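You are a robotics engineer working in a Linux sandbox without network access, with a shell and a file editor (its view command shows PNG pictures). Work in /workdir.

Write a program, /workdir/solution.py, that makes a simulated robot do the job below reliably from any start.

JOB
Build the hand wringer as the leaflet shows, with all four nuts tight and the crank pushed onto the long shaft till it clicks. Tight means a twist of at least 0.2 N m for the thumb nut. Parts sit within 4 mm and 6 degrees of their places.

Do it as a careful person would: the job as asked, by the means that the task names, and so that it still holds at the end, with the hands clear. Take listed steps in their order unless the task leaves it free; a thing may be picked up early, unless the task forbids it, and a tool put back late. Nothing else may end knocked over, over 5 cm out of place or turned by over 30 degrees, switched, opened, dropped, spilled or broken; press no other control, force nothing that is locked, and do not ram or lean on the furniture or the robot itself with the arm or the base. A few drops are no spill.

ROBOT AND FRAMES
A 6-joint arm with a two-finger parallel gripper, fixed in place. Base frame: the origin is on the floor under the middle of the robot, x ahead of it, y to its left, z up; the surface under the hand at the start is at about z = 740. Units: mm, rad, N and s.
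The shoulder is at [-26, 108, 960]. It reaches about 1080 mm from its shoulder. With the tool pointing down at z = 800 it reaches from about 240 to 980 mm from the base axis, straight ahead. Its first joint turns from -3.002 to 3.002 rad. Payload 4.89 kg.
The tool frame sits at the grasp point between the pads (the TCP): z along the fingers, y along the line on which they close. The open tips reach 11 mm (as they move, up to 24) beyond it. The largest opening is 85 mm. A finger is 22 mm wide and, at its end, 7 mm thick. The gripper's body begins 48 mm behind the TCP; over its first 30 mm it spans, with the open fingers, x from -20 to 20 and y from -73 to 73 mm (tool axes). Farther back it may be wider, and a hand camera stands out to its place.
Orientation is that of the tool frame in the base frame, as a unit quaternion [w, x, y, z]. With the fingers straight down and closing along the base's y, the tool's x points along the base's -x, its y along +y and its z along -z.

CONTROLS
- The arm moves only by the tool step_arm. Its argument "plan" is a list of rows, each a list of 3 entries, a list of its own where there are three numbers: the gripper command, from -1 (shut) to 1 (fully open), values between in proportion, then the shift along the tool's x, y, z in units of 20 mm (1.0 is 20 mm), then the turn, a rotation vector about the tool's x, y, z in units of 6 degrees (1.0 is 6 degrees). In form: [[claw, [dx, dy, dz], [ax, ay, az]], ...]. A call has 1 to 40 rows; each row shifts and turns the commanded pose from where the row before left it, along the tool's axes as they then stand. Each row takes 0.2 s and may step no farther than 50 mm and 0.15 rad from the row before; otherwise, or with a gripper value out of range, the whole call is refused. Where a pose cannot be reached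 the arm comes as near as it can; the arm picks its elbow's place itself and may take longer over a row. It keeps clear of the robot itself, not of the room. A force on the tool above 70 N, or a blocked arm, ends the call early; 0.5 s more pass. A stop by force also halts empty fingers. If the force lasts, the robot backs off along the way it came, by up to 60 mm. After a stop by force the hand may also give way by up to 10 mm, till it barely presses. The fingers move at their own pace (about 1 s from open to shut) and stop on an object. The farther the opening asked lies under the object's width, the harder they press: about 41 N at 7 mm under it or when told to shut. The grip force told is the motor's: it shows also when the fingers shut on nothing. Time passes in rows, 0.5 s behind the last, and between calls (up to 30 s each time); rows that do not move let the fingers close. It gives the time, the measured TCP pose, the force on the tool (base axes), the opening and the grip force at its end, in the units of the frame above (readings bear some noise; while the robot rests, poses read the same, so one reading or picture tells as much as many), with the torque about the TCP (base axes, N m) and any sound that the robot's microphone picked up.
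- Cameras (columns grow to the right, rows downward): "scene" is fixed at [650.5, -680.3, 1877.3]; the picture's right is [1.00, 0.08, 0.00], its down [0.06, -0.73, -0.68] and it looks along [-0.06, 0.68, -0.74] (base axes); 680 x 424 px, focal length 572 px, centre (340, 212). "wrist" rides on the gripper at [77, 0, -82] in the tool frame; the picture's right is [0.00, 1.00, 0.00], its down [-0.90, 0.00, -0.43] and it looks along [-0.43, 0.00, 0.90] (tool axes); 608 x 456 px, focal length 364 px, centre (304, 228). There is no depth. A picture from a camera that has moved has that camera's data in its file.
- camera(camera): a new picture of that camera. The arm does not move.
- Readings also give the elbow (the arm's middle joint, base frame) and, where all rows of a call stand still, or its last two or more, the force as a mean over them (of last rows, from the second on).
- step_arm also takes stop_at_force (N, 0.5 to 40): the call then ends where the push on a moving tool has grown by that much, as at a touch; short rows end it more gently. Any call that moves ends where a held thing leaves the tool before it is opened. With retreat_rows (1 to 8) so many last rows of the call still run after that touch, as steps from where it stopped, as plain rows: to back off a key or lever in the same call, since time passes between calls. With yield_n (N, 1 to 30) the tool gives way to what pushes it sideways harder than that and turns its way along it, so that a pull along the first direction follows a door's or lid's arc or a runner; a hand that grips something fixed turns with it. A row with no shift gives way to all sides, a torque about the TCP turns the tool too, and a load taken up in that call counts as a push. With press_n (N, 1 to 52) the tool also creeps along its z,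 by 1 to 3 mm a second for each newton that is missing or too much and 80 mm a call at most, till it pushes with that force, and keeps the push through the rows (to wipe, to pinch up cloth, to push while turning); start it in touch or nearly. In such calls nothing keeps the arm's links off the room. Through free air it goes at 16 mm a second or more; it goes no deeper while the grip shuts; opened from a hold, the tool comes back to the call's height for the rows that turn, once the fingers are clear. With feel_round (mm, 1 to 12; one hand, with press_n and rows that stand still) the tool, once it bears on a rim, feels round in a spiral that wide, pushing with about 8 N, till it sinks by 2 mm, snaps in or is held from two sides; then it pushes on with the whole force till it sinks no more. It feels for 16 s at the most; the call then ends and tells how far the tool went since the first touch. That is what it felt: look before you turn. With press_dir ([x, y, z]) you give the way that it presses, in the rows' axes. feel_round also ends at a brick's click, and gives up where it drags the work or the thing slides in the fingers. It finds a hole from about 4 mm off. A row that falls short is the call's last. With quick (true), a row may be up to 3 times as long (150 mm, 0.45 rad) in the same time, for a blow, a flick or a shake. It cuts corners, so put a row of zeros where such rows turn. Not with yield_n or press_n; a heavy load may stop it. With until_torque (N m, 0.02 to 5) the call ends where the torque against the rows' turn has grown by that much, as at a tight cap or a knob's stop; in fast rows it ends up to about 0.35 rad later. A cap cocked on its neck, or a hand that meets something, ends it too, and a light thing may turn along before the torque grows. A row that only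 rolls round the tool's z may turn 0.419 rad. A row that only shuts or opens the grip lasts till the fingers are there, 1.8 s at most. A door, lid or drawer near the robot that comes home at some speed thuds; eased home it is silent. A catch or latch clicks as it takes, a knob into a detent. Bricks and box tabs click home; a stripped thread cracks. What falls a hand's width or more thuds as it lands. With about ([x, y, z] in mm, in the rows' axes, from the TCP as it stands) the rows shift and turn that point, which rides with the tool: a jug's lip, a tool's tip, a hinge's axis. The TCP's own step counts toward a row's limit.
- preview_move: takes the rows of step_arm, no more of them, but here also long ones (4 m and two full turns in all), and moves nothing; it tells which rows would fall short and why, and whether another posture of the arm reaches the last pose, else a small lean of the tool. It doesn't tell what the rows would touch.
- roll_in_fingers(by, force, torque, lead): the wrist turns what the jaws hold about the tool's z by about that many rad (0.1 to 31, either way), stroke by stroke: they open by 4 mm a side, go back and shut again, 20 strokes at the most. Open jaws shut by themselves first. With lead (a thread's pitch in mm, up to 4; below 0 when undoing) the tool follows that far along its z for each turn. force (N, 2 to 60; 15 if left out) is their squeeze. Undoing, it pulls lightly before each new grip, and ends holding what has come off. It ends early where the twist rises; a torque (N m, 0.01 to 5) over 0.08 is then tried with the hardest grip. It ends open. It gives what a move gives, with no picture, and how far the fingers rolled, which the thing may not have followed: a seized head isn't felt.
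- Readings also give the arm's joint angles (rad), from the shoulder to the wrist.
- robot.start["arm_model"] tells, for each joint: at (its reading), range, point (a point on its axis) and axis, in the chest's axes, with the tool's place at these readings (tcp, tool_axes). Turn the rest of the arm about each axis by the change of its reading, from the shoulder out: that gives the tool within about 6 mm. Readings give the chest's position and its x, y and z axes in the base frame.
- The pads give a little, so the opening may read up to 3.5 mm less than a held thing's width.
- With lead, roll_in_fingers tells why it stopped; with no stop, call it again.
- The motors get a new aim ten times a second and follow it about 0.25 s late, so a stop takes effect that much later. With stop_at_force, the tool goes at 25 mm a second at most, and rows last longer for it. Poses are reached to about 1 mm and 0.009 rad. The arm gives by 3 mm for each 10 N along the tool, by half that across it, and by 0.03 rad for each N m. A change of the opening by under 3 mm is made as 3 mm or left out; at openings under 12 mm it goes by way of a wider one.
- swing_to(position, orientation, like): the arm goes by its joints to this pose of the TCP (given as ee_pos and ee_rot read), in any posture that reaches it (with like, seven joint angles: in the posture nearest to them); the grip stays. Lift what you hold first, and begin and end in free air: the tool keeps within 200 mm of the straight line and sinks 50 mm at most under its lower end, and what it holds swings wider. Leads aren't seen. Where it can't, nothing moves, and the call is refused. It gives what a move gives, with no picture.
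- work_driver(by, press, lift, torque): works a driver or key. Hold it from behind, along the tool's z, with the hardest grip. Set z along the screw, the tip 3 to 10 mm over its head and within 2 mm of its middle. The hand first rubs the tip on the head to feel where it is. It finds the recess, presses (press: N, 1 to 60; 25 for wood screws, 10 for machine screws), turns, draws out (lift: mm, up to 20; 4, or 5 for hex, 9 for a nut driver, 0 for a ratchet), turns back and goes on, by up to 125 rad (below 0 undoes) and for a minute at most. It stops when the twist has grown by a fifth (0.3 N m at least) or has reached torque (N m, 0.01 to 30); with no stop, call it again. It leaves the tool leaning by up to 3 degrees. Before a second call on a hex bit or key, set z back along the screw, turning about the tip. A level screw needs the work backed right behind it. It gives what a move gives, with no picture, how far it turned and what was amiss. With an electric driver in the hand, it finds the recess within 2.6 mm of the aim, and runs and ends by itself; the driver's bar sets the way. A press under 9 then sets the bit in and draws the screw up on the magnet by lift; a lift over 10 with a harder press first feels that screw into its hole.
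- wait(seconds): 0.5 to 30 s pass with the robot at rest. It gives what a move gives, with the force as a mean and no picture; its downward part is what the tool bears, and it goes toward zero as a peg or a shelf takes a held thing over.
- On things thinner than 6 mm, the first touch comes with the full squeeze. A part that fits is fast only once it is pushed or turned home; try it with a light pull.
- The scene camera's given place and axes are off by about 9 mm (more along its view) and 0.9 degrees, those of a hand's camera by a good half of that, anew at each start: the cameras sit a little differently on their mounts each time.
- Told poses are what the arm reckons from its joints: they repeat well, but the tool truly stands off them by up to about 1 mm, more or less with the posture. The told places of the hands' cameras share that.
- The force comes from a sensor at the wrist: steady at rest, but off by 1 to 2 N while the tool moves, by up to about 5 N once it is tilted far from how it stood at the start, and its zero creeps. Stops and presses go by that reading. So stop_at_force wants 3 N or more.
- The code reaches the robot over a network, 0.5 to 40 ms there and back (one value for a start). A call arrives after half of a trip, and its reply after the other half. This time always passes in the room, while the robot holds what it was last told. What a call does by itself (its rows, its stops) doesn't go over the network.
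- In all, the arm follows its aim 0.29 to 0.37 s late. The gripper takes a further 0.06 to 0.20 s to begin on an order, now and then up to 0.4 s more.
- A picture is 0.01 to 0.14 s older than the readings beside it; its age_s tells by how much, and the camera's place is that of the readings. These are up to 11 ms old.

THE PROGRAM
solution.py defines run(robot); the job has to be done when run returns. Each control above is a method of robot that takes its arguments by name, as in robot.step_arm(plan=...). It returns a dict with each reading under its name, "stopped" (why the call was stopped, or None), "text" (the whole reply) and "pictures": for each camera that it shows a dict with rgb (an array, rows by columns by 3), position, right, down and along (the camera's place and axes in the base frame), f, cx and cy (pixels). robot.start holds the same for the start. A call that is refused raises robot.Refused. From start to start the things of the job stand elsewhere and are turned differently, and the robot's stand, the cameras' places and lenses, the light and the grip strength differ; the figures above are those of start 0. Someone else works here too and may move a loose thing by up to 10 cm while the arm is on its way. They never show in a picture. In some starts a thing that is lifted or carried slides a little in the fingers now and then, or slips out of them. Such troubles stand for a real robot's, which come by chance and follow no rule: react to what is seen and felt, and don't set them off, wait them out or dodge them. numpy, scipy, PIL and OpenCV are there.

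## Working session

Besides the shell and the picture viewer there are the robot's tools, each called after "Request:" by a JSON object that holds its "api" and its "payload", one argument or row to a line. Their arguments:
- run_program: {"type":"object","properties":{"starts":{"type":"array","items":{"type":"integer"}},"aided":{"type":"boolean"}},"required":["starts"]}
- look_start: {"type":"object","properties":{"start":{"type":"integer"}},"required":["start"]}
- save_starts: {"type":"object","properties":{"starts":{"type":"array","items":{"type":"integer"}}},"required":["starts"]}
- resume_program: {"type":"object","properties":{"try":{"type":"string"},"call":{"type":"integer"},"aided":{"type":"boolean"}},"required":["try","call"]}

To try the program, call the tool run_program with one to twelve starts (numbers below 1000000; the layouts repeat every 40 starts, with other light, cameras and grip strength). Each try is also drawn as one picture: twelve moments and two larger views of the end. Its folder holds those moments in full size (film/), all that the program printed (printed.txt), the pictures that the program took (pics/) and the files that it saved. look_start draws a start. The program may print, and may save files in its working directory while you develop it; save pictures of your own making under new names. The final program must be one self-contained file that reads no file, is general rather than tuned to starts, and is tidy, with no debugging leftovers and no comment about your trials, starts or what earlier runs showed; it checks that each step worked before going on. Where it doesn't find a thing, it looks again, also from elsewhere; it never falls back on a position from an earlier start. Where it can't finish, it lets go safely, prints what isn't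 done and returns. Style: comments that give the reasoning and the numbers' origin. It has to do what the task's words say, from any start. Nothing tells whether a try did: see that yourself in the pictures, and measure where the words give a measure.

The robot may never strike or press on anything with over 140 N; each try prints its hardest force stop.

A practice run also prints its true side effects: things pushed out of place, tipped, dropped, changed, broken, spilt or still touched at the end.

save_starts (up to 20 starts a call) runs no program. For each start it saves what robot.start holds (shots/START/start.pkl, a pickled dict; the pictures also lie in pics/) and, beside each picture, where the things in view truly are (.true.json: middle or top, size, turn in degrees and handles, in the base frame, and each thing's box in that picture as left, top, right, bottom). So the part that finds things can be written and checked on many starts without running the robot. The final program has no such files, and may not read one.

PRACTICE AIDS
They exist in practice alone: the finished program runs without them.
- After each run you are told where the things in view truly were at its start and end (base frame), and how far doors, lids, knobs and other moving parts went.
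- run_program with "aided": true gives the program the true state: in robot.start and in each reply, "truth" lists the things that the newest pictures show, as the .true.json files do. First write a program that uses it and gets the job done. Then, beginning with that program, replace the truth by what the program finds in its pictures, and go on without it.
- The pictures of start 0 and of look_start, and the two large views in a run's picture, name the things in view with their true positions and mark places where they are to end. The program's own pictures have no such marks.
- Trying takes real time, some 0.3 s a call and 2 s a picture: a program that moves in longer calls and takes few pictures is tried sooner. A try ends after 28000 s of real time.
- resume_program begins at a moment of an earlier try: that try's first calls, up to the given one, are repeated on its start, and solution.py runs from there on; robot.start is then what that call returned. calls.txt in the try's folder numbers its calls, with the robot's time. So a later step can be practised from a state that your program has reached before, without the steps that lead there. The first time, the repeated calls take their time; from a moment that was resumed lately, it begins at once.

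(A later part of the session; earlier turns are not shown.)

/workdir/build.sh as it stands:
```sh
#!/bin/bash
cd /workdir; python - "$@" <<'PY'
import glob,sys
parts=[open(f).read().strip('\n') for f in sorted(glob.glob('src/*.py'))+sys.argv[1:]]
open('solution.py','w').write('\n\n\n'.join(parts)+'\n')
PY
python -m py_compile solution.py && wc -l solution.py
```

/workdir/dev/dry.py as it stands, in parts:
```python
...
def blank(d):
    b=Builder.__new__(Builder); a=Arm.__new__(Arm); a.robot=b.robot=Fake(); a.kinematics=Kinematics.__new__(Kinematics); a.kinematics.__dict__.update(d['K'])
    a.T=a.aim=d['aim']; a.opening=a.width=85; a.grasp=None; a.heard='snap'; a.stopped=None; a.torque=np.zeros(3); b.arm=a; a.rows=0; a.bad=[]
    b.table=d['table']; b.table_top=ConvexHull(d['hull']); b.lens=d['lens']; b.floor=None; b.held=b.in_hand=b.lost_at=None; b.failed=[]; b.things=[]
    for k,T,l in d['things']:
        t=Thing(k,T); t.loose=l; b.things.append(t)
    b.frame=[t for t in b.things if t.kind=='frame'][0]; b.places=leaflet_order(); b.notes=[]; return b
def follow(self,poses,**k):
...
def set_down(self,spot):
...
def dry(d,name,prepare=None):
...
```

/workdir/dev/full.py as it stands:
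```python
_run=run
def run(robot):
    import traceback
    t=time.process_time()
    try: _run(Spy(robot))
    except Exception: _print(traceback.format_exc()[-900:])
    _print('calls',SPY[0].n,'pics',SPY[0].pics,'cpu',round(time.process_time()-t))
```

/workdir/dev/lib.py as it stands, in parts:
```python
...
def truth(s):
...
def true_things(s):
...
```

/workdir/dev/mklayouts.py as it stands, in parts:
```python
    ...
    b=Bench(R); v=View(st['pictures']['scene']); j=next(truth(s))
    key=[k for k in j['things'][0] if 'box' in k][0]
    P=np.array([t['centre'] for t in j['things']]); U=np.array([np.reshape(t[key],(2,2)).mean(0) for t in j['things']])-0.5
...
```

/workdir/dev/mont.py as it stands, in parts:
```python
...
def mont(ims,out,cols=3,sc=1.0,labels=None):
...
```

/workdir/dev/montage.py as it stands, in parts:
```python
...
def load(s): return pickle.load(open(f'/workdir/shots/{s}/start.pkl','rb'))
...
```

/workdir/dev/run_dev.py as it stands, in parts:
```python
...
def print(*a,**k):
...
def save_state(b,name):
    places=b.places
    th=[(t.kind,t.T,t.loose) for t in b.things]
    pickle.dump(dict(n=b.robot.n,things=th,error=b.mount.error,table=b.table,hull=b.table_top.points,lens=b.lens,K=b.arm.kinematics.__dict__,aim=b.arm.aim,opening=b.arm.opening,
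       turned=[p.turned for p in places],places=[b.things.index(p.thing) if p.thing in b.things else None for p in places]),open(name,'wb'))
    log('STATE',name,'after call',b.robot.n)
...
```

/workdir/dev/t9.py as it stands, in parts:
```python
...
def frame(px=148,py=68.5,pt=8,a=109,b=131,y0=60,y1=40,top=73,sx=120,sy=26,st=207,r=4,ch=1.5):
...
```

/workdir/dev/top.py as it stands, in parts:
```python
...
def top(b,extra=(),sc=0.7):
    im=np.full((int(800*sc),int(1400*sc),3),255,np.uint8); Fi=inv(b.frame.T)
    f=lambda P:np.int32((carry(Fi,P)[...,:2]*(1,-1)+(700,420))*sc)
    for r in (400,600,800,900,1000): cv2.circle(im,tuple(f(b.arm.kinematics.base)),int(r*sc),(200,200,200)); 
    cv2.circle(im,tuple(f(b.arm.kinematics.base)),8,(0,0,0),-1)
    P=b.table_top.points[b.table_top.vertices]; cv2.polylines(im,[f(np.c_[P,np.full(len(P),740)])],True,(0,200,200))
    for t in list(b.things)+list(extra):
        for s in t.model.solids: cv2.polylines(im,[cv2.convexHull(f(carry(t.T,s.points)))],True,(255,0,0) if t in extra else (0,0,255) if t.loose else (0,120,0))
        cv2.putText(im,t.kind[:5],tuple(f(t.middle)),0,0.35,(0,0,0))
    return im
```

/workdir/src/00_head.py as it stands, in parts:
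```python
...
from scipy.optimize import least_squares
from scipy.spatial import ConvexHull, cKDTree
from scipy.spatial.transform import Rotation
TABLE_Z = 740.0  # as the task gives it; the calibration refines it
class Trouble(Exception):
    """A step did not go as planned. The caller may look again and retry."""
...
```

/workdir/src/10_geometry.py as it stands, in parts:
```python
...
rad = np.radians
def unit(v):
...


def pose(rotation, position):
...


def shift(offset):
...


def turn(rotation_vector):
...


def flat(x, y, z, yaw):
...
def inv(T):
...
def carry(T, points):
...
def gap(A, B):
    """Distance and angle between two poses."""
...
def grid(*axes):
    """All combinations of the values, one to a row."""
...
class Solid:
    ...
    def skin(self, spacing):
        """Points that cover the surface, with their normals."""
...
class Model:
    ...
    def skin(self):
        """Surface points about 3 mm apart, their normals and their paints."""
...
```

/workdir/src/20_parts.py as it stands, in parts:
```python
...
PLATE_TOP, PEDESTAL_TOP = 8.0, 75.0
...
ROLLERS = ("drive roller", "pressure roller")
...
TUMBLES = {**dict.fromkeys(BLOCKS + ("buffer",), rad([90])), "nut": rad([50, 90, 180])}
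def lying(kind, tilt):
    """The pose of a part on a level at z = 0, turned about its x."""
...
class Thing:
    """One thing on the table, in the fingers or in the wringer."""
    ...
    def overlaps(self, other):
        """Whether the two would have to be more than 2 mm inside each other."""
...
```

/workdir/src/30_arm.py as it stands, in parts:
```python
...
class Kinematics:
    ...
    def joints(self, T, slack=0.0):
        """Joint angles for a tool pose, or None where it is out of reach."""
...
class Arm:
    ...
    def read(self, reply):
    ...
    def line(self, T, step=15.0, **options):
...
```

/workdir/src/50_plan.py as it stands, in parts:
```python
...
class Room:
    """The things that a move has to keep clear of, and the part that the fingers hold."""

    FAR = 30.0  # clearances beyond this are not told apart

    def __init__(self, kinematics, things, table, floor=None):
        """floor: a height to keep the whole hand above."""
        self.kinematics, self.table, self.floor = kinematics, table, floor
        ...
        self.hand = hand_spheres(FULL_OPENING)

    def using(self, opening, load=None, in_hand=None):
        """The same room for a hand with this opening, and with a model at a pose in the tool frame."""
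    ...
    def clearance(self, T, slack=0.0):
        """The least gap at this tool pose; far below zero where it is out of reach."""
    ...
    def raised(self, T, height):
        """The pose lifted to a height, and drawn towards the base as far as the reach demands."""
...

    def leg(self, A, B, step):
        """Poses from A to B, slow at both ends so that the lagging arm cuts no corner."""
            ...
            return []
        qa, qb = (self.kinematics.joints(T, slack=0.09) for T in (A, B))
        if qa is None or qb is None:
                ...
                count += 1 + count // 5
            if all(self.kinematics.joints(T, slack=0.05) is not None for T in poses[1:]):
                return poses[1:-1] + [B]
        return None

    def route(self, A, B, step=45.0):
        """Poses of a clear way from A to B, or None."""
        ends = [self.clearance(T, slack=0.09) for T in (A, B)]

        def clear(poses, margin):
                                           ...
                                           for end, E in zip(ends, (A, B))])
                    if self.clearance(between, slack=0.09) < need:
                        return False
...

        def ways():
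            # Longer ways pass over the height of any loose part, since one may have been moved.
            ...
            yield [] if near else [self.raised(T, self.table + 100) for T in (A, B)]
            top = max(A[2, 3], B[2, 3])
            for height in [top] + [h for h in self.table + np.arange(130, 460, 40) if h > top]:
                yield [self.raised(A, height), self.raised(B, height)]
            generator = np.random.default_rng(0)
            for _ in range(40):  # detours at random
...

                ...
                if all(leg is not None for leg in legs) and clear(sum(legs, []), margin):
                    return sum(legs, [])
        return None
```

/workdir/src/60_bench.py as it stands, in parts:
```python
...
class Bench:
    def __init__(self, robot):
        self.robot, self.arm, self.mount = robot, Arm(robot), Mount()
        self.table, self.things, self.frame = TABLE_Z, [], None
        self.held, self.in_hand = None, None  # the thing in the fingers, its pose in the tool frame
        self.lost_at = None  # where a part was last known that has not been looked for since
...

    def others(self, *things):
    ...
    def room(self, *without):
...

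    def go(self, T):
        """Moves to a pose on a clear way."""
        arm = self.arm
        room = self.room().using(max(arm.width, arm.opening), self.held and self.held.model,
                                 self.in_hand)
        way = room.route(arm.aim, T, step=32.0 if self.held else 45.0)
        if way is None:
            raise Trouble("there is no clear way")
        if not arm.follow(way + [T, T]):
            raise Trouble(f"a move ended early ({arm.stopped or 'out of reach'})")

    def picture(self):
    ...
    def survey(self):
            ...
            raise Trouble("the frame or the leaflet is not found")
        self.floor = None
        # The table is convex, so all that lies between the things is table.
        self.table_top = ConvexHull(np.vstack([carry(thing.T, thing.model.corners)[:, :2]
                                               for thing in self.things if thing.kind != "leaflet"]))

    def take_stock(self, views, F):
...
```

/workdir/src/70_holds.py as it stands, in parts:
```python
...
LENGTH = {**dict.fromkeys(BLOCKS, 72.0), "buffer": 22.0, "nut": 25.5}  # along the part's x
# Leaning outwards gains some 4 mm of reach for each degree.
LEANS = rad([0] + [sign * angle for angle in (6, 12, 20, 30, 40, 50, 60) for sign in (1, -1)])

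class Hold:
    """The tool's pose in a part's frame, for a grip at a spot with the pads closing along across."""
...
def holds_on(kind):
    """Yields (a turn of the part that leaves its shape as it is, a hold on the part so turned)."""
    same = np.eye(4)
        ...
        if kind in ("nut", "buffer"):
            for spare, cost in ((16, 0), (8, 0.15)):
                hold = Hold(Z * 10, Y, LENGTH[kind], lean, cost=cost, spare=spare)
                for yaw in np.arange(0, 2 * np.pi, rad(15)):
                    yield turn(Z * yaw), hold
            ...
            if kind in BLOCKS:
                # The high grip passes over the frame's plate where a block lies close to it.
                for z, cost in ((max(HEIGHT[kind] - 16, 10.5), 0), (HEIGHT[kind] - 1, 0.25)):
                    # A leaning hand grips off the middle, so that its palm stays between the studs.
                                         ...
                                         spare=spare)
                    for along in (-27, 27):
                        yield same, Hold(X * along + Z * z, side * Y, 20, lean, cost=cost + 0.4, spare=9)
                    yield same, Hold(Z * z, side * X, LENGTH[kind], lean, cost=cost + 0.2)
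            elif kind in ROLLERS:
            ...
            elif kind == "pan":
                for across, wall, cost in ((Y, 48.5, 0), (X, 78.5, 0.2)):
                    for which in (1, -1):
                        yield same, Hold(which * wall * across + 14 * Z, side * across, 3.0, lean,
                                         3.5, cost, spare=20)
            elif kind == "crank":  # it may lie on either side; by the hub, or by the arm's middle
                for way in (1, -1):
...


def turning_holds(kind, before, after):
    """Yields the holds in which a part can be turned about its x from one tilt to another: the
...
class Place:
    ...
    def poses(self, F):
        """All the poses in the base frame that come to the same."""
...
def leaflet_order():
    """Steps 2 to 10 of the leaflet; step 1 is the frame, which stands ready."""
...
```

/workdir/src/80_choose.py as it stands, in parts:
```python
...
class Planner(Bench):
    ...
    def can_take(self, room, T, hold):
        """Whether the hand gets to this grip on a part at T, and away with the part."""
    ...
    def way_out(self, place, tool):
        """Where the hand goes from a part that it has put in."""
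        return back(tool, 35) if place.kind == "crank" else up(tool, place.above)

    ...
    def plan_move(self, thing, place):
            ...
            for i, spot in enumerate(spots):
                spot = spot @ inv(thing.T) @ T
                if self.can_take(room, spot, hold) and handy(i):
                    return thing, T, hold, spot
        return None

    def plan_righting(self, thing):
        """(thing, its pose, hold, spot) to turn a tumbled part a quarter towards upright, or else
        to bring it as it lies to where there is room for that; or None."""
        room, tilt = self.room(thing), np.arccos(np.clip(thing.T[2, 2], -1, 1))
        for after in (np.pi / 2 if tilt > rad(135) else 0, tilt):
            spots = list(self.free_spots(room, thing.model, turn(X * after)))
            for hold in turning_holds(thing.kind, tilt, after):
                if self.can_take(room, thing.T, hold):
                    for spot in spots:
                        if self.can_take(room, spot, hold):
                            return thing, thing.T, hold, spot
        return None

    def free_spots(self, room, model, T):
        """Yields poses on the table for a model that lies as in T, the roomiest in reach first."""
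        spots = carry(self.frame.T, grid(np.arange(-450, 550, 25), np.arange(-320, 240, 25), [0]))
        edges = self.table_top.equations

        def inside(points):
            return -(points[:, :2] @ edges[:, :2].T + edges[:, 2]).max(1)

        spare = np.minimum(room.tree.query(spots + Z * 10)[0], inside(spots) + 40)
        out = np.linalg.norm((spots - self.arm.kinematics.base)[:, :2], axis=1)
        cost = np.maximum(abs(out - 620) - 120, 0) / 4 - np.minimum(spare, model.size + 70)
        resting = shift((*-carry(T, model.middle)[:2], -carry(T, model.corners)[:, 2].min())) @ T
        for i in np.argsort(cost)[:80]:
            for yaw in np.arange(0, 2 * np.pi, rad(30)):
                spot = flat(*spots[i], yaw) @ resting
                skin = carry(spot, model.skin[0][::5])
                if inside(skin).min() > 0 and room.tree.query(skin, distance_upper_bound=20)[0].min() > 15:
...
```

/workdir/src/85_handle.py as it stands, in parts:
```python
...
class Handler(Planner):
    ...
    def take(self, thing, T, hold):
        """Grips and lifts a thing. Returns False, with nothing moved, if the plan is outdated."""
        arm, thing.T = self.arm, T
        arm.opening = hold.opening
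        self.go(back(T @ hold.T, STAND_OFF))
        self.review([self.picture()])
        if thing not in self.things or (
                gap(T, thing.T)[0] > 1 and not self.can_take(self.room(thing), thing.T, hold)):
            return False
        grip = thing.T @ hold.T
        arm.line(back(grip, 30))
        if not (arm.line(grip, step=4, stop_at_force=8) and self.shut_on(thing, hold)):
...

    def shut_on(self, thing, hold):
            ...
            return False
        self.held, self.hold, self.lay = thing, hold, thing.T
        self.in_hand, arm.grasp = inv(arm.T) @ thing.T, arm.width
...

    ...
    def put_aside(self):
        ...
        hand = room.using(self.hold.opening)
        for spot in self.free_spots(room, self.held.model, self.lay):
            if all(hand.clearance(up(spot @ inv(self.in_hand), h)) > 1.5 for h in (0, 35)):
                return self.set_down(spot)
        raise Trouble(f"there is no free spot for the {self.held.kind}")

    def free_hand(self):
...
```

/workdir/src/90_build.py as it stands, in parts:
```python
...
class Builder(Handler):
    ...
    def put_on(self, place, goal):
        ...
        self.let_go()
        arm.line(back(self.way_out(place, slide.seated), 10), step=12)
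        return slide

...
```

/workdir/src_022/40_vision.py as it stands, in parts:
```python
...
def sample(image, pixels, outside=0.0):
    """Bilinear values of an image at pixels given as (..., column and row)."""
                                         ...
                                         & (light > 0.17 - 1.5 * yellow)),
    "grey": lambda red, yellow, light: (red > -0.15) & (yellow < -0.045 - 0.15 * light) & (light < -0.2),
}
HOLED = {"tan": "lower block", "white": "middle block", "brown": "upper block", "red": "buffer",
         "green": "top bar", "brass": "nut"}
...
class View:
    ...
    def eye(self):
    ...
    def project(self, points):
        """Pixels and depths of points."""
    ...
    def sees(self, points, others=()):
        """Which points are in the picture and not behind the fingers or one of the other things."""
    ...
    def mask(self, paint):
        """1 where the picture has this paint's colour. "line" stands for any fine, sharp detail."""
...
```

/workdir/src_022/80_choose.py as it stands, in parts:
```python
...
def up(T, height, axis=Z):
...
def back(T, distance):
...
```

View /workdir/view/table.png

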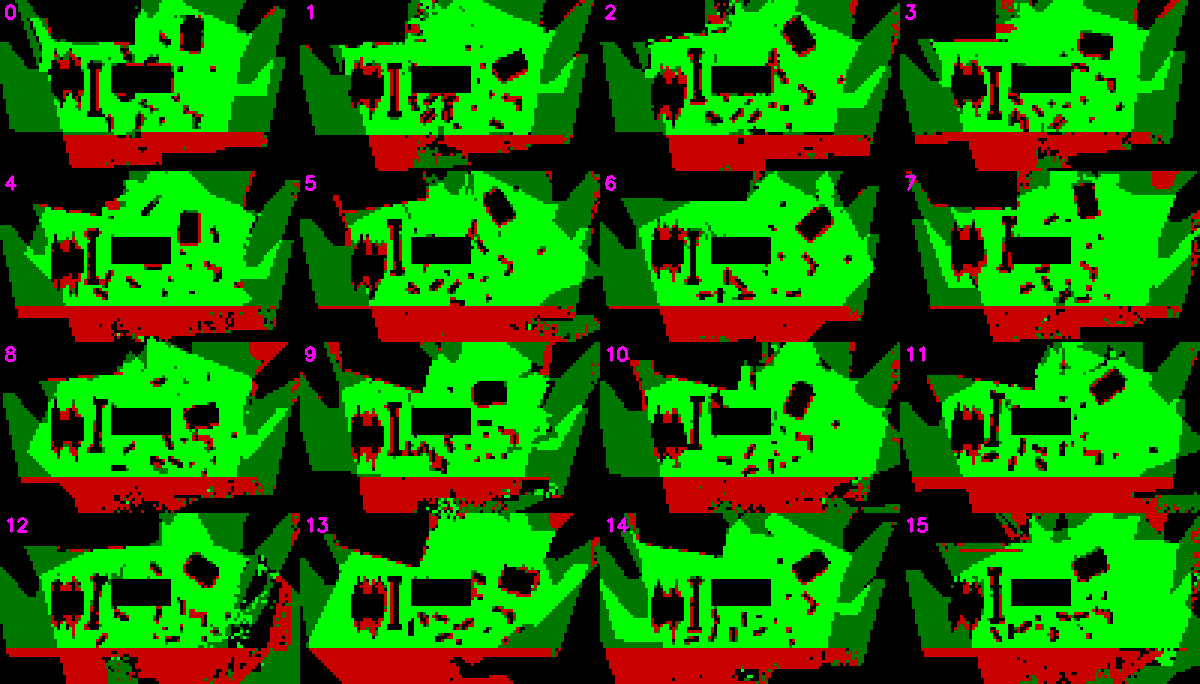

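```bash
cd /workdir && python - <<'EOF'
def sub(path, old, new):
    s=open(path).read()
    assert s.count(old)==1, (path, old[:60], s.count(old))
    open(path,'w').write(s.replace(old,new))
sub('src/00_head.py','ConvexHull, cKDTree','ConvexHull, Delaunay, cKDTree')
sub('src/40_vision.py','''(light < -0.2),
}''','''(light < -0.2),
    "table": lambda red, yellow, light: (abs(red) < 0.07) & (abs(yellow) < 0.1) & (light > -0.4),
}''')
B='src/60_bench.py'
sub(B,'''        self.floor = None
        # The table is convex, so all that lies between the things is table.
        self.table_top = ConvexHull(np.vstack([carry(thing.T, thing.model.corners)[:, :2]
                                               for thing in self.things if thing.kind != "leaflet"]))
''','''        self.floor, self.off_table = None, self.map_table(views)

    def map_table(self, views):
        """The spots that may not be table: they neither show its grey nor lie between the things."""
        spots = carry(self.frame.T, grid(np.arange(-720, 720, 15), np.arange(-450, 450, 15), [0]))
        votes = sum(view.sees(spots, self.things)
                    * (2 * sample(view.mask("table"), view.project(spots)[0]) - 1) for view in views)
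        corners = np.vstack([carry(thing.T, thing.model.corners) for thing in self.things])
        between = Delaunay(corners[:, :2]).find_simplex(spots[:, :2]) >= 0
        return cKDTree(spots[(votes < 0.5) & ~between])
''')
sub(B,'''        self.table, self.things, self.frame = TABLE_Z, [], None
''','''        self.table, self.off_table, self.things, self.frame = TABLE_Z, None, [], None
''')
C='src/80_choose.py'
s=open(C).read()
s=s[:s.index('    def free_spots(')]+'''    def free_spots(self, room, model, T):
        """Yields poses on the table for a model that lies as in T, the roomiest in reach first."""
        def spare(points, limit):
            return np.minimum(*(tree.query(points, distance_upper_bound=limit)[0]
                                for tree in (room.tree, self.off_table))).clip(0, limit)

        spots = carry(self.frame.T, grid(np.arange(-550, 551, 25), np.arange(-250, 251, 25), [0]))
        out = np.linalg.norm((spots - self.arm.kinematics.base)[:, :2], axis=1)
        cost = np.maximum(abs(out - 650) - 150, 0) / 2 - spare(spots + Z * 10, model.size + 60)
        resting = shift((*-carry(T, model.middle)[:2], -carry(T, model.corners)[:, 2].min())) @ T
        for i in np.argsort(cost)[:160:2]:
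            for yaw in np.arange(0, 2 * np.pi, rad(30)):
                spot = flat(*spots[i], yaw) @ resting
                if spare(carry(spot, model.skin[0][::5]), 21).min() > 20:
                    yield spot
'''
open(C,'w').write(s)
P='src/50_plan.py'
sub(P,'(self.kinematics.joints(T, slack=0.09) for T in (A, B))','(self.kinematics.joints(T, self.SLACK) for T in (A, B))')
sub(P,'''            if all(self.kinematics.joints(T, slack=0.05) is not None for T in poses[1:]):
                return poses[1:-1] + [B]
        return None
''','''            if bowed or all(self.kinematics.joints(T, 0.05) is not None for T in poses[1:]):
                return poses[1:-1] + [B]
''')
sub(P,'self.clearance(T, slack=0.09) for','self.clearance(T, self.SLACK) for')
sub(P,'self.clearance(between, slack=0.09)','self.clearance(between, self.SLACK)')
sub(P,'''not told apart
''','''not told apart
    SLACK = 0.17  # a move may begin beyond the joint limits that plans keep to, even fully stretched
''')
sub('src/90_build.py','arm.line(back(self.way_out(place, slide.seated), 10), step=12)','arm.line(self.way_out(place, slide.seated), step=12)')
sub(C,'back(tool, 35) if place.kind == "crank" else up(tool, place.above)','back(tool, 40) if place.kind == "crank" else up(tool, place.above + 5)')
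H='src/70_holds.py'
sub(H,'''                    for along in (-27, 27):
                        yield same, Hold(X * along + Z * z, side * Y, 20, lean, cost=cost + 0.4, spare=9)
''','''                    # By an end; also askew, where the pads turn the block square as they shut.
                    for along, skew in itertools.product((-27, 27), rad([0, 12, -12, 24, -24])):
                        yield (shift(X * along) @ turn(Z * skew) @ shift(-X * along),
                               Hold(X * along + Z * z, side * Y, 20, lean, spare=9 + 40 * abs(skew),
                                    cost=cost + 0.4 + 4 * abs(skew)))
''')
sub(H,'''"""Yields (a turn of the part that leaves its shape as it is, a hold on the part so turned)."""''','''"""Yields (a turn of the part, a hold on the part so turned)."""''')
sub(H,'(6, 12, 20, 30, 40, 50, 60)','(6, 12, 18, 24, 30, 40, 50, 60)')
H='src/85_handle.py'
sub(H,'''        arm, thing.T = self.arm, T
''','''        arm, turned = self.arm, inv(thing.T) @ T
''')
sub(H,'''        if thing not in self.things or (
                gap(T, thing.T)[0] > 1 and not self.can_take(self.room(thing), thing.T, hold)):
            return False
        grip = thing.T @ hold.T
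''','''        moved, T = gap(T, thing.T @ turned)[0] > 1, thing.T @ turned
        if thing not in self.things or (moved and not self.can_take(self.room(thing), T, hold)):
            return False
        thing.T, grip = T, T @ hold.T
''')
sub(C,'''                spot = spot @ inv(thing.T) @ T
                if self.can_take(room, spot, hold) and handy(i):
                    return thing, T, hold, spot
''','''                spot = spot @ inv(thing.T) @ T
                if self.can_take(room, spot, hold) and handy(i):
                    return thing, T, hold, spot
''')
sub('dev/mklayouts.py',"key=[k for k in j['things'][0] if 'box' in k][0]","key='box'; j['things']=[t for t in j['things'] if key in t]")
sub('dev/dry.py',"b.table_top=ConvexHull(d['hull']); ","")
sub('dev/dry.py',"b.places=leaflet_order();","b.off_table=cKDTree(d['off'] if 'off' in d else carry(b.frame.T,grid(np.arange(-700,700,15),[-285,-300,-330],[0]))); b.places=leaflet_order();")
sub('dev/run_dev.py',"hull=b.table_top.points","off=b.off_table.data")
sub('dev/run_dev.py',"b.table_top=ConvexHull(d['hull'])","b.off_table=cKDTree(d['off'])")
sub('dev/top.py',"    P=b.table_top.points[b.table_top.vertices]; cv2.polylines(im,[f(np.c_[P,np.full(len(P),740)])],True,(0,200,200))\n","    for p in f(b.off_table.data): cv2.circle(im,tuple(p),1,(0,200,200))\n")
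EOF
export OMP_NUM_THREADS=1 OPENBLAS_NUM_THREADS=1
python dev/mklayouts.py 39; echo
(timeout 560 python dev/dry.py layouts/t{16,13,20,8,10,18,36,0,1,2,3,4,5,6,7,9,11,12,14,15}.pkl > /tmp/a.txt 2>&1 & timeout 560 python dev/dry.py layouts/t{29,37,30,26,17,19,21,22,23,24,25,27,28,31,32,33,34,35,38,39}.pkl >/tmp/b.txt 2>&1; wait); cat /tmp/a.txt /tmp/b.txt | sed 's/layouts.//; s/.pkl//; s/rows.*cpu//' | tail -50
```

```text
39: 0.83 1.44 0.75 out 745 | 
t16 ok ['upper block:-40°', 'MOVE upper block', 'MOVE pan']   27
t13 ok ['buffer:-40°', 'MOVE buffer', 'pan:-40°', 'MOVE pan']   25
t20 ok ['pan:-30°', 'MOVE pan', 'span150/-6']   24
t8 ok ['pan:-24°', 'MOVE pan']   24
t10 ok ['pan:-30°', 'MOVE pan']   25
t18 ok ['pan:-24°', 'MOVE pan', 'MOVE middle block', 'nut:-40°', 'MOVE nut']   32
t36 FAIL no hold on the pan is in reach []   8
t0 ok []   19
t1 ok []   20
t2 ok []   19
t3 ok ['pan:-24°', 'MOVE pan']   21
t4 ok []   19
t5 ok ['MOVE middle block', 'MOVE upper block']   22
t6 ok ['top bar:6°']   21
t7 ok []   18
t9 ok []   18
t11 ok []   17
t12 ok ['upper block:-24°', 'MOVE upper block', 'buffer:-30°', 'MOVE buffer']   20
t14 ok []   19
t15 ok ['pan:-40°', 'MOVE pan']   23
t29 ok ['upper block:-24°', 'MOVE upper block', 'pan:-30°', 'MOVE pan', 'span130/-12']   27
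t37 FAIL there is no clear way ['pan:-30°', 'MOVE pan']   5
t30 ok ['pan:-24°', 'MOVE pan', 'middle block:50°', 'MOVE middle block', 'span100/-6']   26
t26 ok ['pan:-40°', 'MOVE pan']   28
t17 FAIL there is no clear way ['MOVE upper block']   22
t19 ok []   18
t21 ok ['buffer:-40°', 'MOVE buffer', 'MOVE pan', 'MOVE lower block']   27
t22 ok ['MOVE pan', 'middle block:6°', 'MOVE middle block']   26
t23 ok []   19
t24 ok []   19
t25 ok ['MOVE middle block']   20
t27 ok []   18
t28 ok []   18
t31 ok []   17
t32 ok []   19
t33 ok ['MOVE upper block']   21
t34 ok []   18
t35 ok []   18
t38 ok []   19
t39 ok []   19
```

```bash
cd /workdir && cat > dev/t21.py <<'EOF'
from dry import *
from top import top
ims=[]
_route=Room.route; LAST=[]
def route(self,A,B,step=45.):
    r=_route(self,A,B,step)
    if r is None:
        LAST.append((self,A,B)); print('  no route: ends',[round(self.clearance(T,0.17),1) for T in (A,B)],[self.kinematics.joints(T,0.17) for T in (A,B)], [f.name for f in traceback.extract_stack()[-6:-1]])
    return r
Room.route=route
for s in sys.argv[1:]:
    b=dry(pickle.load(open(f'/workdir/layouts/{s}.pkl','rb')),s); ims.append(top(b))
    K=b.arm.kinematics; print(' next',[p.name for p in b.places if not p.done][:1], 'held',b.held and b.held.kind, 'aim',np.round((inv(b.frame.T)@b.arm.aim)[:3,3]))
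    if LAST: print(' B',np.round((inv(b.frame.T)@LAST[-1][2])[:3,3])); LAST.clear()
mont(ims,'/workdir/view/top.png',2)
EOF
python dev/t21.py t36 t37 t17 t5
```

```text
t36 FAIL no hold on the pan is in reach []  rows 0 cpu 10
 next ['drip pan'] held None aim [ -72. -204.  353.]
  no route: ends [np.float64(8.3), np.float64(27.8)] [array([ 0.2 ,  1.38,  0.33,  2.  ,  1.13, -0.96]), array([1.25, 0.78, 1.63, 2.94, 1.58, 0.02])] ['<genexpr>', 'move', 'set_down', 'set_down', 'go']
t37 FAIL there is no clear way ['pan:-30°', 'MOVE pan']  rows 75 cpu 5
 next ['drip pan'] held pan aim [178.  92.  68.]
 B [-617. -217.   68.]
  no route: ends [np.float64(4.3), np.float64(25.5)] [array([ 0.3 ,  0.85,  1.25,  2.04,  1.37, -1.85]), array([ 0.75,  0.53,  1.33,  2.07,  1.57, -0.02])] ['<lambda>', 'fill', 'put_on', 'sight', 'go']
t17 FAIL there is no clear way ['MOVE upper block']  rows 3991 cpu 22
 next ['front left nut'] held nut aim [176.   3.  63.]
 B [-120.   -1.  258.]
t5 ok ['MOVE middle block', 'MOVE upper block']  rows 5560 cpu 23
 next [] held None aim [187.  -6. 308.]
```

View /workdir/view/top.png

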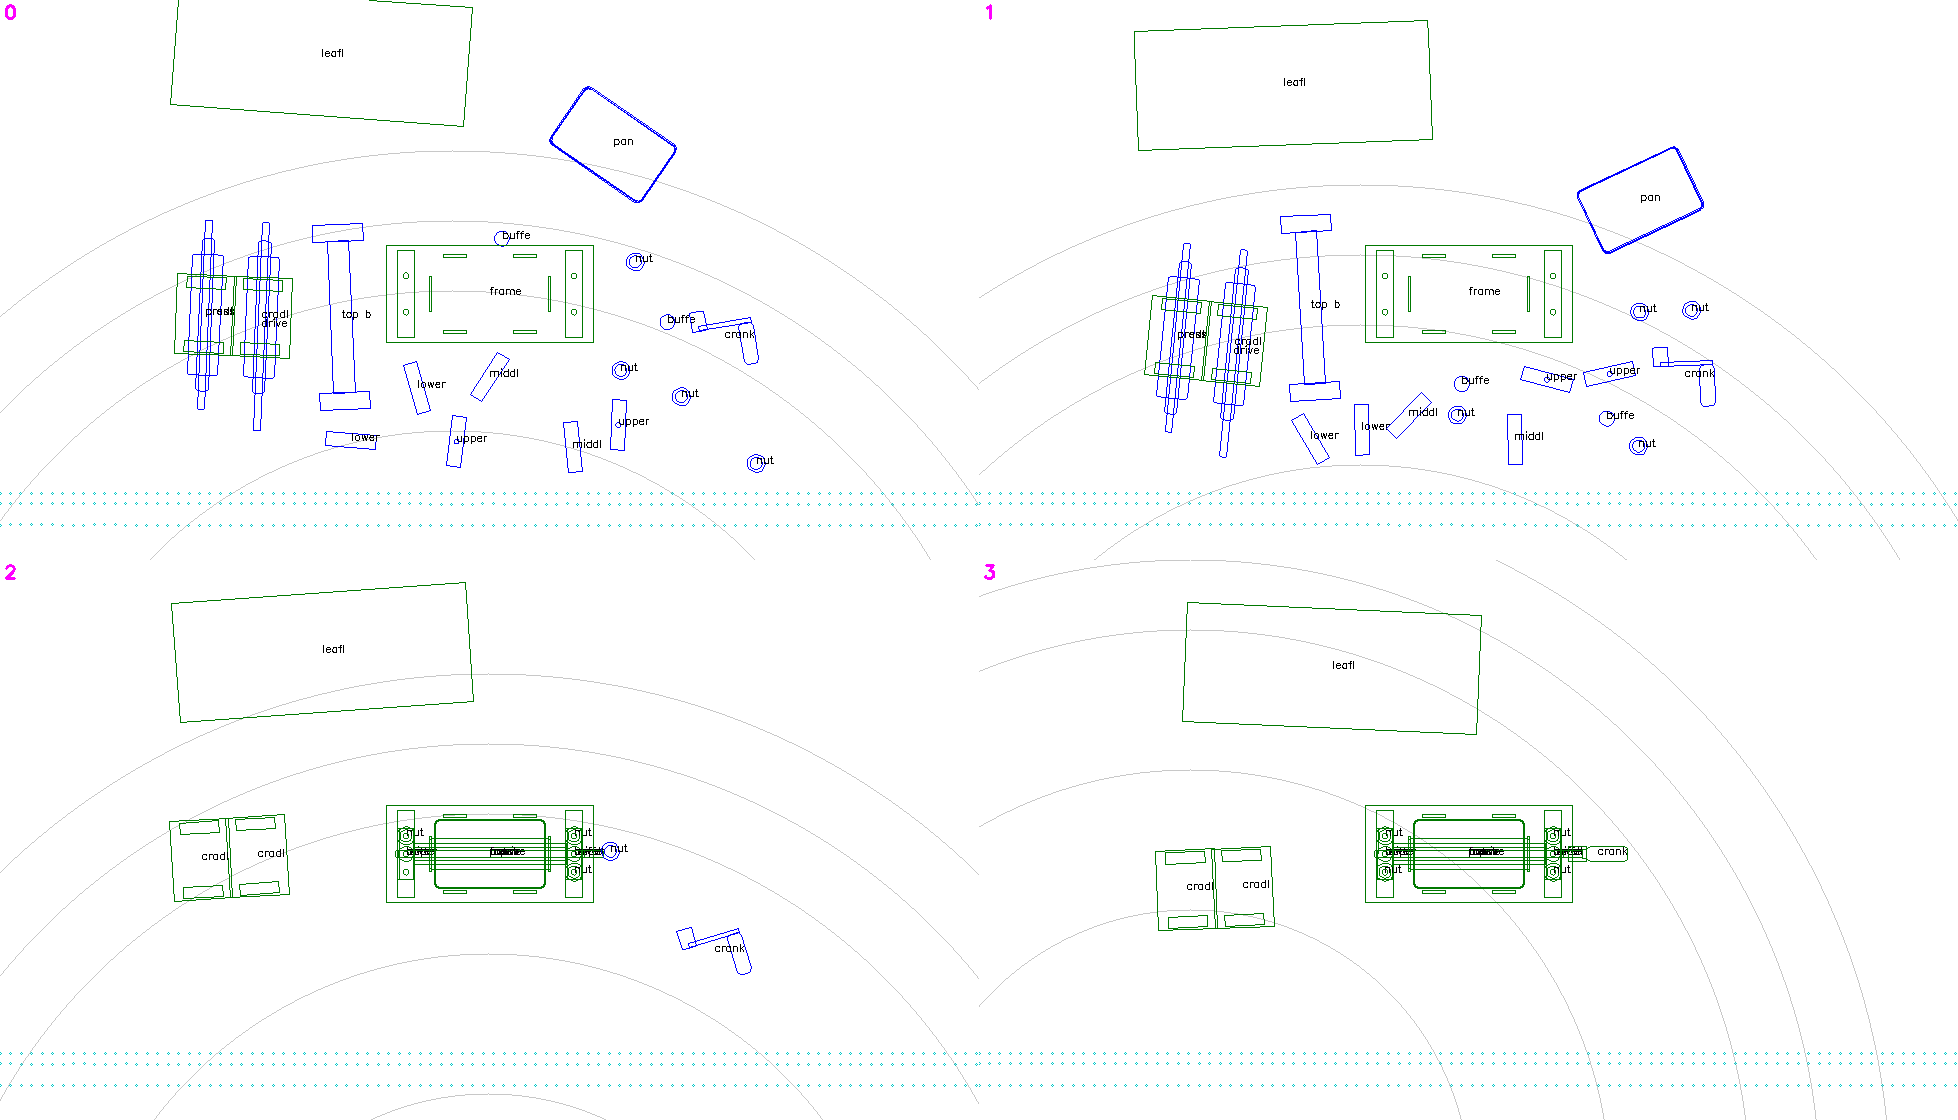

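```bash
cd /workdir && python - <<'EOF'
def sub(path, old, new):
    s=open(path).read()
    assert s.count(old)==1, (path, old[:60], s.count(old))
    open(path,'w').write(s.replace(old,new))
H='src/70_holds.py'
sub(H,'''                for across, wall, cost in ((Y, 48.5, 0), (X, 78.5, 0.2)):
                    for which in (1, -1):
                        yield same, Hold(which * wall * across + 14 * Z, side * across, 3.0, lean,
                                         3.5, cost, spare=20)
''','''                # By a wall: in its middle, off it, or aslant, where the pads tip the pan up.
                for wall, (along, tip) in itertools.product(
                        (48.5 * Y, -48.5 * Y, 78.5 * X, -78.5 * X),
                        ((0, 0), (25, 0), (-25, 0), (0, rad(8)), (0, rad(16)))):
                    edge = np.cross(Z, unit(wall))
                    yield (shift(wall) @ turn(edge * tip) @ shift(-wall),
                           Hold(wall + along * edge + 14 * Z, side * abs(unit(wall)), 3.0, lean, 3.5,
                                0.2 * abs(edge[1]) + abs(along) / 50 + 3 * tip, spare=20))
''')
H='src/85_handle.py'
sub(H,'thing.T, grip = T, T @ hold.T','self.lay, thing.T, grip = thing.T, T, T @ hold.T')
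sub(H,'self.held, self.hold, self.lay = thing, hold, thing.T','self.held, self.hold = thing, hold')
sub(H,'''        for spot in self.free_spots(room, self.held.model, self.lay):
            if all(hand.clearance(up(spot @ inv(self.in_hand), h)) > 1.5 for h in (0, 35)):
                return self.set_down(spot)
''','''        for spot in self.free_spots(room, self.held.model, self.lay):
            tool = spot @ inv(self.in_hand)
            if hand.clearance(tool) > 1.5 and hand.clearance(back(tool, 45)) > 5 and self.way_to(up(tool, 35)):
                return self.set_down(spot)
''')
B='src/60_bench.py'
sub(B,'''    def go(self, T):
        """Moves to a pose on a clear way."""
        arm = self.arm
        room = self.room().using(max(arm.width, arm.opening), self.held and self.held.model,
                                 self.in_hand)
        way = room.route(arm.aim, T, step=32.0 if self.held else 45.0)
        if way is None:
            raise Trouble("there is no clear way")
        if not arm.follow(way + [T, T]):
            raise Trouble(f"a move ended early ({arm.stopped or 'out of reach'})")
''','''    def way_to(self, T):
        arm = self.arm
        room = self.room().using(max(arm.width, arm.opening), self.held and self.held.model,
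                                 self.in_hand)
        return room.route(arm.aim, T, step=32.0 if self.held else 45.0)

    def go(self, T):
        """Moves to a pose on a clear way."""
        way = self.way_to(T)
        if way is None:
            raise Trouble("there is no clear way")
        if not self.arm.follow(way + [T]):
            raise Trouble(f"a move ended early ({self.arm.stopped or 'out of reach'})")
''')
C='src/80_choose.py'
sub(C,'''                spot = spot @ inv(thing.T) @ T
''','')
sub(C,'''        cost = np.maximum(abs(out - 650) - 150, 0) / 2 - spare(spots + Z * 10, model.size + 60)
''','''        cost = (np.maximum(abs(out - 650) - 150, 0) / 2 + np.linalg.norm(spots - T[:3, 3], axis=1) / 15
                - spare(spots + Z * 10, model.size + 60))
''')
sub(C,'"""Yields poses on the table for a model that lies as in T, the roomiest in reach first."""','"""Yields poses on the table for a model that lies as in T: first those that are roomy,\n        well in reach and near."""')
sub(C,'turn(X * after)))','thing.T @ turn(X * (after - tilt))))')
P='src/50_plan.py'
sub(P,'''    def leg(self''','''    def escape(self, T):
        """Poses that lead out of a tight spot: up, and aside to where the gap is widest."""
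        way, steps = [T], 15 * unit(grid((-1, 0, 1), (-1, 0, 1), (0, 1)))
        for _ in range(20):
            way.append(max((shift(step) @ way[-1] for step in steps),
                           key=lambda P: self.clearance(P) + 0.1 * min(P[2, 3], self.table + 260)))
        return way[2::2]

    def leg(self''')
sub(P,'''            top = max(A[2, 3], B[2, 3])
            for height in [top] + [h for h in self.table + np.arange(130, 460, 40) if h > top]:
                yield [self.raised(A, height), self.raised(B, height)]
            generator''','''            for out, home in escapes():
                top = max(out[-1][2, 3], home[0][2, 3])
                for height in [top] + [h for h in self.table + np.arange(130, 460, 40) if h > top]:
                    yield out + [self.raised(out[-1], height), self.raised(home[0], height)] + home
            generator''')
sub(P,'''        def ways():''','''        def escapes():
            yield [A], [B]
            yield self.escape(A), [B]
            yield self.escape(A), self.escape(B)[::-1]

        def ways():''')
sub(P,'''                    return sum(legs, [])
''','''                    return sum(legs, []) + [B]
''')
EOF
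export OMP_NUM_THREADS=1 OPENBLAS_NUM_THREADS=1
python dev/t21.py t36 t37 & python dev/dry.py layouts/t{17,29,15,26}.pkl; wait
```

```text
layouts/t17.pkl ok ['MOVE upper block']  rows 5501 cpu 27
t36 FAIL no hold on the buffer is in reach ['pan:-24°', 'MOVE pan']  rows 2068 cpu 45
layouts/t29.pkl ok ['upper block:-24°', 'MOVE upper block', 'pan:0°', 'span130/-12']  rows 5996 cpu 22
 next ['right buffer'] held None aim [-120.    0.  257.]
t37 ok ['pan:18°', 'span110/-12']  rows 5833 cpu 20
 next [] held None aim [251. -85. 308.]
layouts/t15.pkl ok ['pan:-6°']  rows 5415 cpu 19
layouts/t26.pkl ok ['pan:-40°', 'MOVE pan']  rows 5390 cpu 29
```

```bash
cd /workdir && cat > dev/t24.py <<'EOF'
from dry import *
for s in range(40):
    b=blank(pickle.load(open(f'/workdir/layouts/t{s}.pkl','rb'))); Fi=inv(b.frame.T)
    for t in b.things:
        if t.loose:
            P=carry(Fi@t.T,t.model.skin[0]); d=np.hypot(*np.maximum(abs(P[:,:2])-(148.5,69),0).T).min()
            if d<8: print(s,t.kind,np.round((Fi@t.T)[:2,3]),round(d,1),end=' | ')
    z=[(k,c[2]) for k,c,y in true_things(s) if abs(c[2]-{'nut':748,'buffer':750,'lower block':749,'middle block':762,'upper block':754,'pan':753,'top bar':746}.get(k,768))>1.2]
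    if z: print(s,z)
im=cv2.imread('/workdir/shots/36/pics/000_scene.png'); j=next(truth(36)); bx=[t['box'] for t in j['things'] if 'buffer' in t['name']]
x,y=int(bx[0][0]),int(bx[0][1]); x2,y2=int(bx[1][0]),int(bx[1][1])
cv2.imwrite('/workdir/view/s36.png',cv2.resize(im[max(min(y,y2)-70,0):max(y,y2)+60,min(x,x2)-90:max(x,x2)+60],None,fx=4,fy=4,interpolation=cv2.INTER_CUBIC))
EOF
python dev/t24.py
```

```text
0 lower block [ 59. -87.] 7.0 | 1 middle block [-81. -86.] 3.2 | 1 middle block [42. 96.] 1.3 | 3 middle block [156. 112.] 8.0 | 5 middle block [-163.  -42.] 2.4 | 5 upper block [113. -88.] 6.3 | 6 top bar [-173.   24.] 5.4 | 7 lower block [-132. -102.] 7.3 | 9 middle block [  3. -97.] 2.9 | 12 middle block [ 137. -107.] 0.9 | 16 middle block [-120.  103.] 1.8 | 17 upper block [123. -89.] 3.1 | 18 middle block [-139.  -84.] 4.8 | 18 lower block [ -41. -112.] 7.4 | 21 lower block [172.  15.] 5.8 | 21 middle block [ 63. -83.] 2.4 | 22 middle block [-96.  90.] 0.0 | 28 middle block [-55.  93.] 2.4 | 32 middle block [-154.   94.] 3.0 | 32 middle block [ 42. -82.] 2.7 | 33 upper block [189. -23.] 2.9 | 36 buffer [17. 79.] 0.0 | 38 middle block [17. 86.] 1.1 | 
```

```bash
cd /workdir && python - <<'EOF'
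def sub(path, old, new):
    s=open(path).read()
    assert s.count(old)==1, (path, old[:60], s.count(old))
    open(path,'w').write(s.replace(old,new))
H='src/70_holds.py'
sub(H,'''            for spare, cost in ((16, 0), (8, 0.15)):
                hold = Hold(Z * 10, Y, LENGTH[kind], lean, cost=cost, spare=spare)
''','''            # A high grip passes over the frame's plate where a part lies close to it.
            for ground, spare, cost in ((0, 16, 0), (0, 8, 0.15), (PLATE_TOP, 10, 0.5)):
                hold = Hold(Z * 10, Y, LENGTH[kind], lean, ground, cost, spare)
                if ground and abs(lean) > rad(13):
                    continue
''')
sub(H,'''                # The high grip passes over the frame's plate where a block lies close to it.
''','')
EOF
cat > dev/jit.py <<'EOF'
"""dry runs with parts shoved about at random, and tumbled"""
from dry import *
def prep(seed):
    def f(b):
        g=np.random.default_rng(seed); loose=[t for t in b.things if t.loose and t.kind not in ROLLERS]; b.log=[]
        for t in g.choice(loose,4,replace=False):
            for _ in range(100):
                a=g.uniform(0,6.28); r=g.uniform(30,100); rest=np.eye(4)
                T=shift(t.T[:3,3]+r*np.array([np.cos(a),np.sin(a),0]))@turn(Z*g.uniform(-.5,.5))@pose(t.T[:3,:3],(0,0,0))
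                if t.kind in TUMBLES and g.random()<0.4: tilt=g.choice(TUMBLES[t.kind]); T=T@lying(t.kind,tilt)
                P=carry(T,t.model.skin[0]); room=b.room(t)
                if room.tree.query(P)[0].min()>5 and carry(inv(b.frame.T),P)[:,1].min()>-260 and np.linalg.norm((T[:3,3]-b.arm.kinematics.base)[:2])<1000 and not any(Thing(t.kind,T).overlaps(o) for o in b.others(t)):
                    t.T=T; 
                    if t.tumbled: b.notes.append(f'<{t.kind} {np.degrees(tilt):.0f} at {np.round((inv(b.frame.T)@T)[:2,3])}>')
                    break
    return f
if __name__=='__main__':
  for s in map(int,sys.argv[1:]):
    dry(pickle.load(open(f'/workdir/layouts/t{s%40}.pkl','rb')),s,prep(s))
EOF
export OMP_NUM_THREADS=1 OPENBLAS_NUM_THREADS=1
(python dev/dry.py layouts/t36.pkl; timeout 480 python dev/jit.py $(seq 0 11)) > /tmp/a.txt 2>&1 & timeout 540 python dev/jit.py $(seq 12 25) > /tmp/b.txt 2>&1; wait; cat /tmp/a.txt /tmp/b.txt | sed "s/rows.*cpu//; s/'//g; s/ block//g" | tail -50
```

```text
layouts/t36.pkl ok [pan:-24°, MOVE pan, buffer:0°]   33
0 ok [<lower 90 at [-135. -141.]>, MOVE lower]   24
1 ok []   21
2 ok [<lower 90 at [-152. -200.]>, <nut 50 at [102. -94.]>, MOVE lower, MOVE nut]   26
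3 ok [<middle 90 at [ 93. 153.]>, <upper 90 at [ 150. -190.]>, MOVE middle, MOVE middle, MOVE upper]   22
4 ok [<buffer 90 at [ 119. -209.]>, MOVE buffer, top bar:0°]   23
5 ok [MOVE middle, MOVE upper]   23
6 ok [<upper 90 at [ 163. -205.]>, MOVE upper, MOVE upper, top bar:6°]   22
7 ok [<nut 90 at [  18. -148.]>, <nut 50 at [ 437. -120.]>, MOVE nut, MOVE nut]   23
8 FAIL no hold on the buffer is in reach [<buffer 90 at [110. 129.]>, pan:0°, MOVE lower]   16
9 ok [<middle 90 at [  23. -126.]>, MOVE middle]   23
10 ok [<buffer 90 at [  40. -112.]>, MOVE buffer, MOVE pan]   27
11 ok []   18
12 ok [<buffer 90 at [ 319. -189.]>, MOVE buffer, upper:-24°, MOVE upper, MOVE buffer]   26
13 ok [buffer:-40°, MOVE buffer, pan:12°]   23
14 ok [<nut 90 at [  67. -172.]>, <middle 90 at [ 272. -150.]>, MOVE middle, MOVE nut]   23
15 ok [<nut 50 at [ 109. -237.]>, <nut 180 at [ 321. -210.]>, MOVE nut, MOVE nut, MOVE nut]   24
16 ok [upper:-40°, MOVE upper, pan:-24°]   35
17 FAIL the pan could not be taken [<upper 90 at [ 102. -112.]>, <nut 90 at [215.  72.]>, MOVE upper, MOVE upper, MOVE upper, MOVE upper, MOVE upper, MOVE upper, MOVE upper, MOVE upper, MOVE upper, MOVE upper, MOVE upper, MOVE upper, MOVE upper, MOVE upper]   11
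18 ok [<upper 90 at [  64. -137.]>, MOVE upper, pan:12°, MOVE middle, nut:-40°, MOVE nut]   28
19 ok [<buffer 90 at [-164. -111.]>, MOVE buffer]   20
20 ok [<buffer 90 at [ 381. -169.]>, <nut 90 at [  62. -202.]>, <upper 90 at [ 249. -180.]>, MOVE upper, MOVE buffer, pan:-6°, MOVE nut, span150/-6]   25
21 ok [<nut 50 at [  97. -217.]>, MOVE nut, MOVE lower, buffer:-12°]   27
22 ok [middle:6°, MOVE middle]   22
23 ok [<middle 90 at [ -32. -238.]>, <lower 90 at [-100. -126.]>, MOVE lower, MOVE middle]   21
24 ok [<lower 90 at [-134. -164.]>, <nut 180 at [299.  21.]>, <upper 90 at [  45. -150.]>, MOVE lower, MOVE nut, MOVE nut, MOVE upper]   23
25 ok [MOVE middle]   21
```

```bash
cd /workdir && python - <<'EOF'
C='src/80_choose.py'
s=open(C).read()
a=s.index('    def plan_righting('); b=s.index('    def free_spots(')
s=s[:a]+'''    def plan_righting(self, thing):
        """(thing, its pose, hold, spot) to turn a tumbled part a quarter towards upright, or else
        to bring it as it lies to where there is room for that; or None."""
        room, tilt = self.room(thing), np.arccos(np.clip(thing.T[2, 2], -1, 1))
        better = np.pi / 2 if tilt > rad(135) else 0
        righting = list(turning_holds(thing.kind, tilt, better))
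        for after in (better, tilt):
            spots = list(self.free_spots(room, thing.model, thing.T @ turn(X * (after - tilt))))
            for hold in turning_holds(thing.kind, tilt, after):
                for spot in spots if self.can_take(room, thing.T, hold) else []:
                    if self.can_take(room, spot, hold) and any(
                            self.can_take(room, spot, other) for other in righting):
                        return thing, thing.T, hold, spot
        return None

'''+s[b:]
open(C,'w').write(s)
EOF
export OMP_NUM_THREADS=1 OPENBLAS_NUM_THREADS=1
python dev/jit.py 17 & python dev/jit.py 24; wait; ./build.sh dev/run_dev.py dev/full.py
```

```text
24 ok ['<lower block 90 at [-134. -164.]>', '<nut 180 at [299.  21.]>', '<upper block 90 at [  45. -150.]>', 'MOVE lower block', 'MOVE nut', 'MOVE nut', 'MOVE upper block']  rows 5930 cpu 26
17 ok ['<upper block 90 at [ 102. -112.]>', '<nut 90 at [215.  72.]>', 'MOVE upper block', 'MOVE upper block', 'MOVE nut', 'MOVE nut']  rows 5938 cpu 28
2292 solution.py
```

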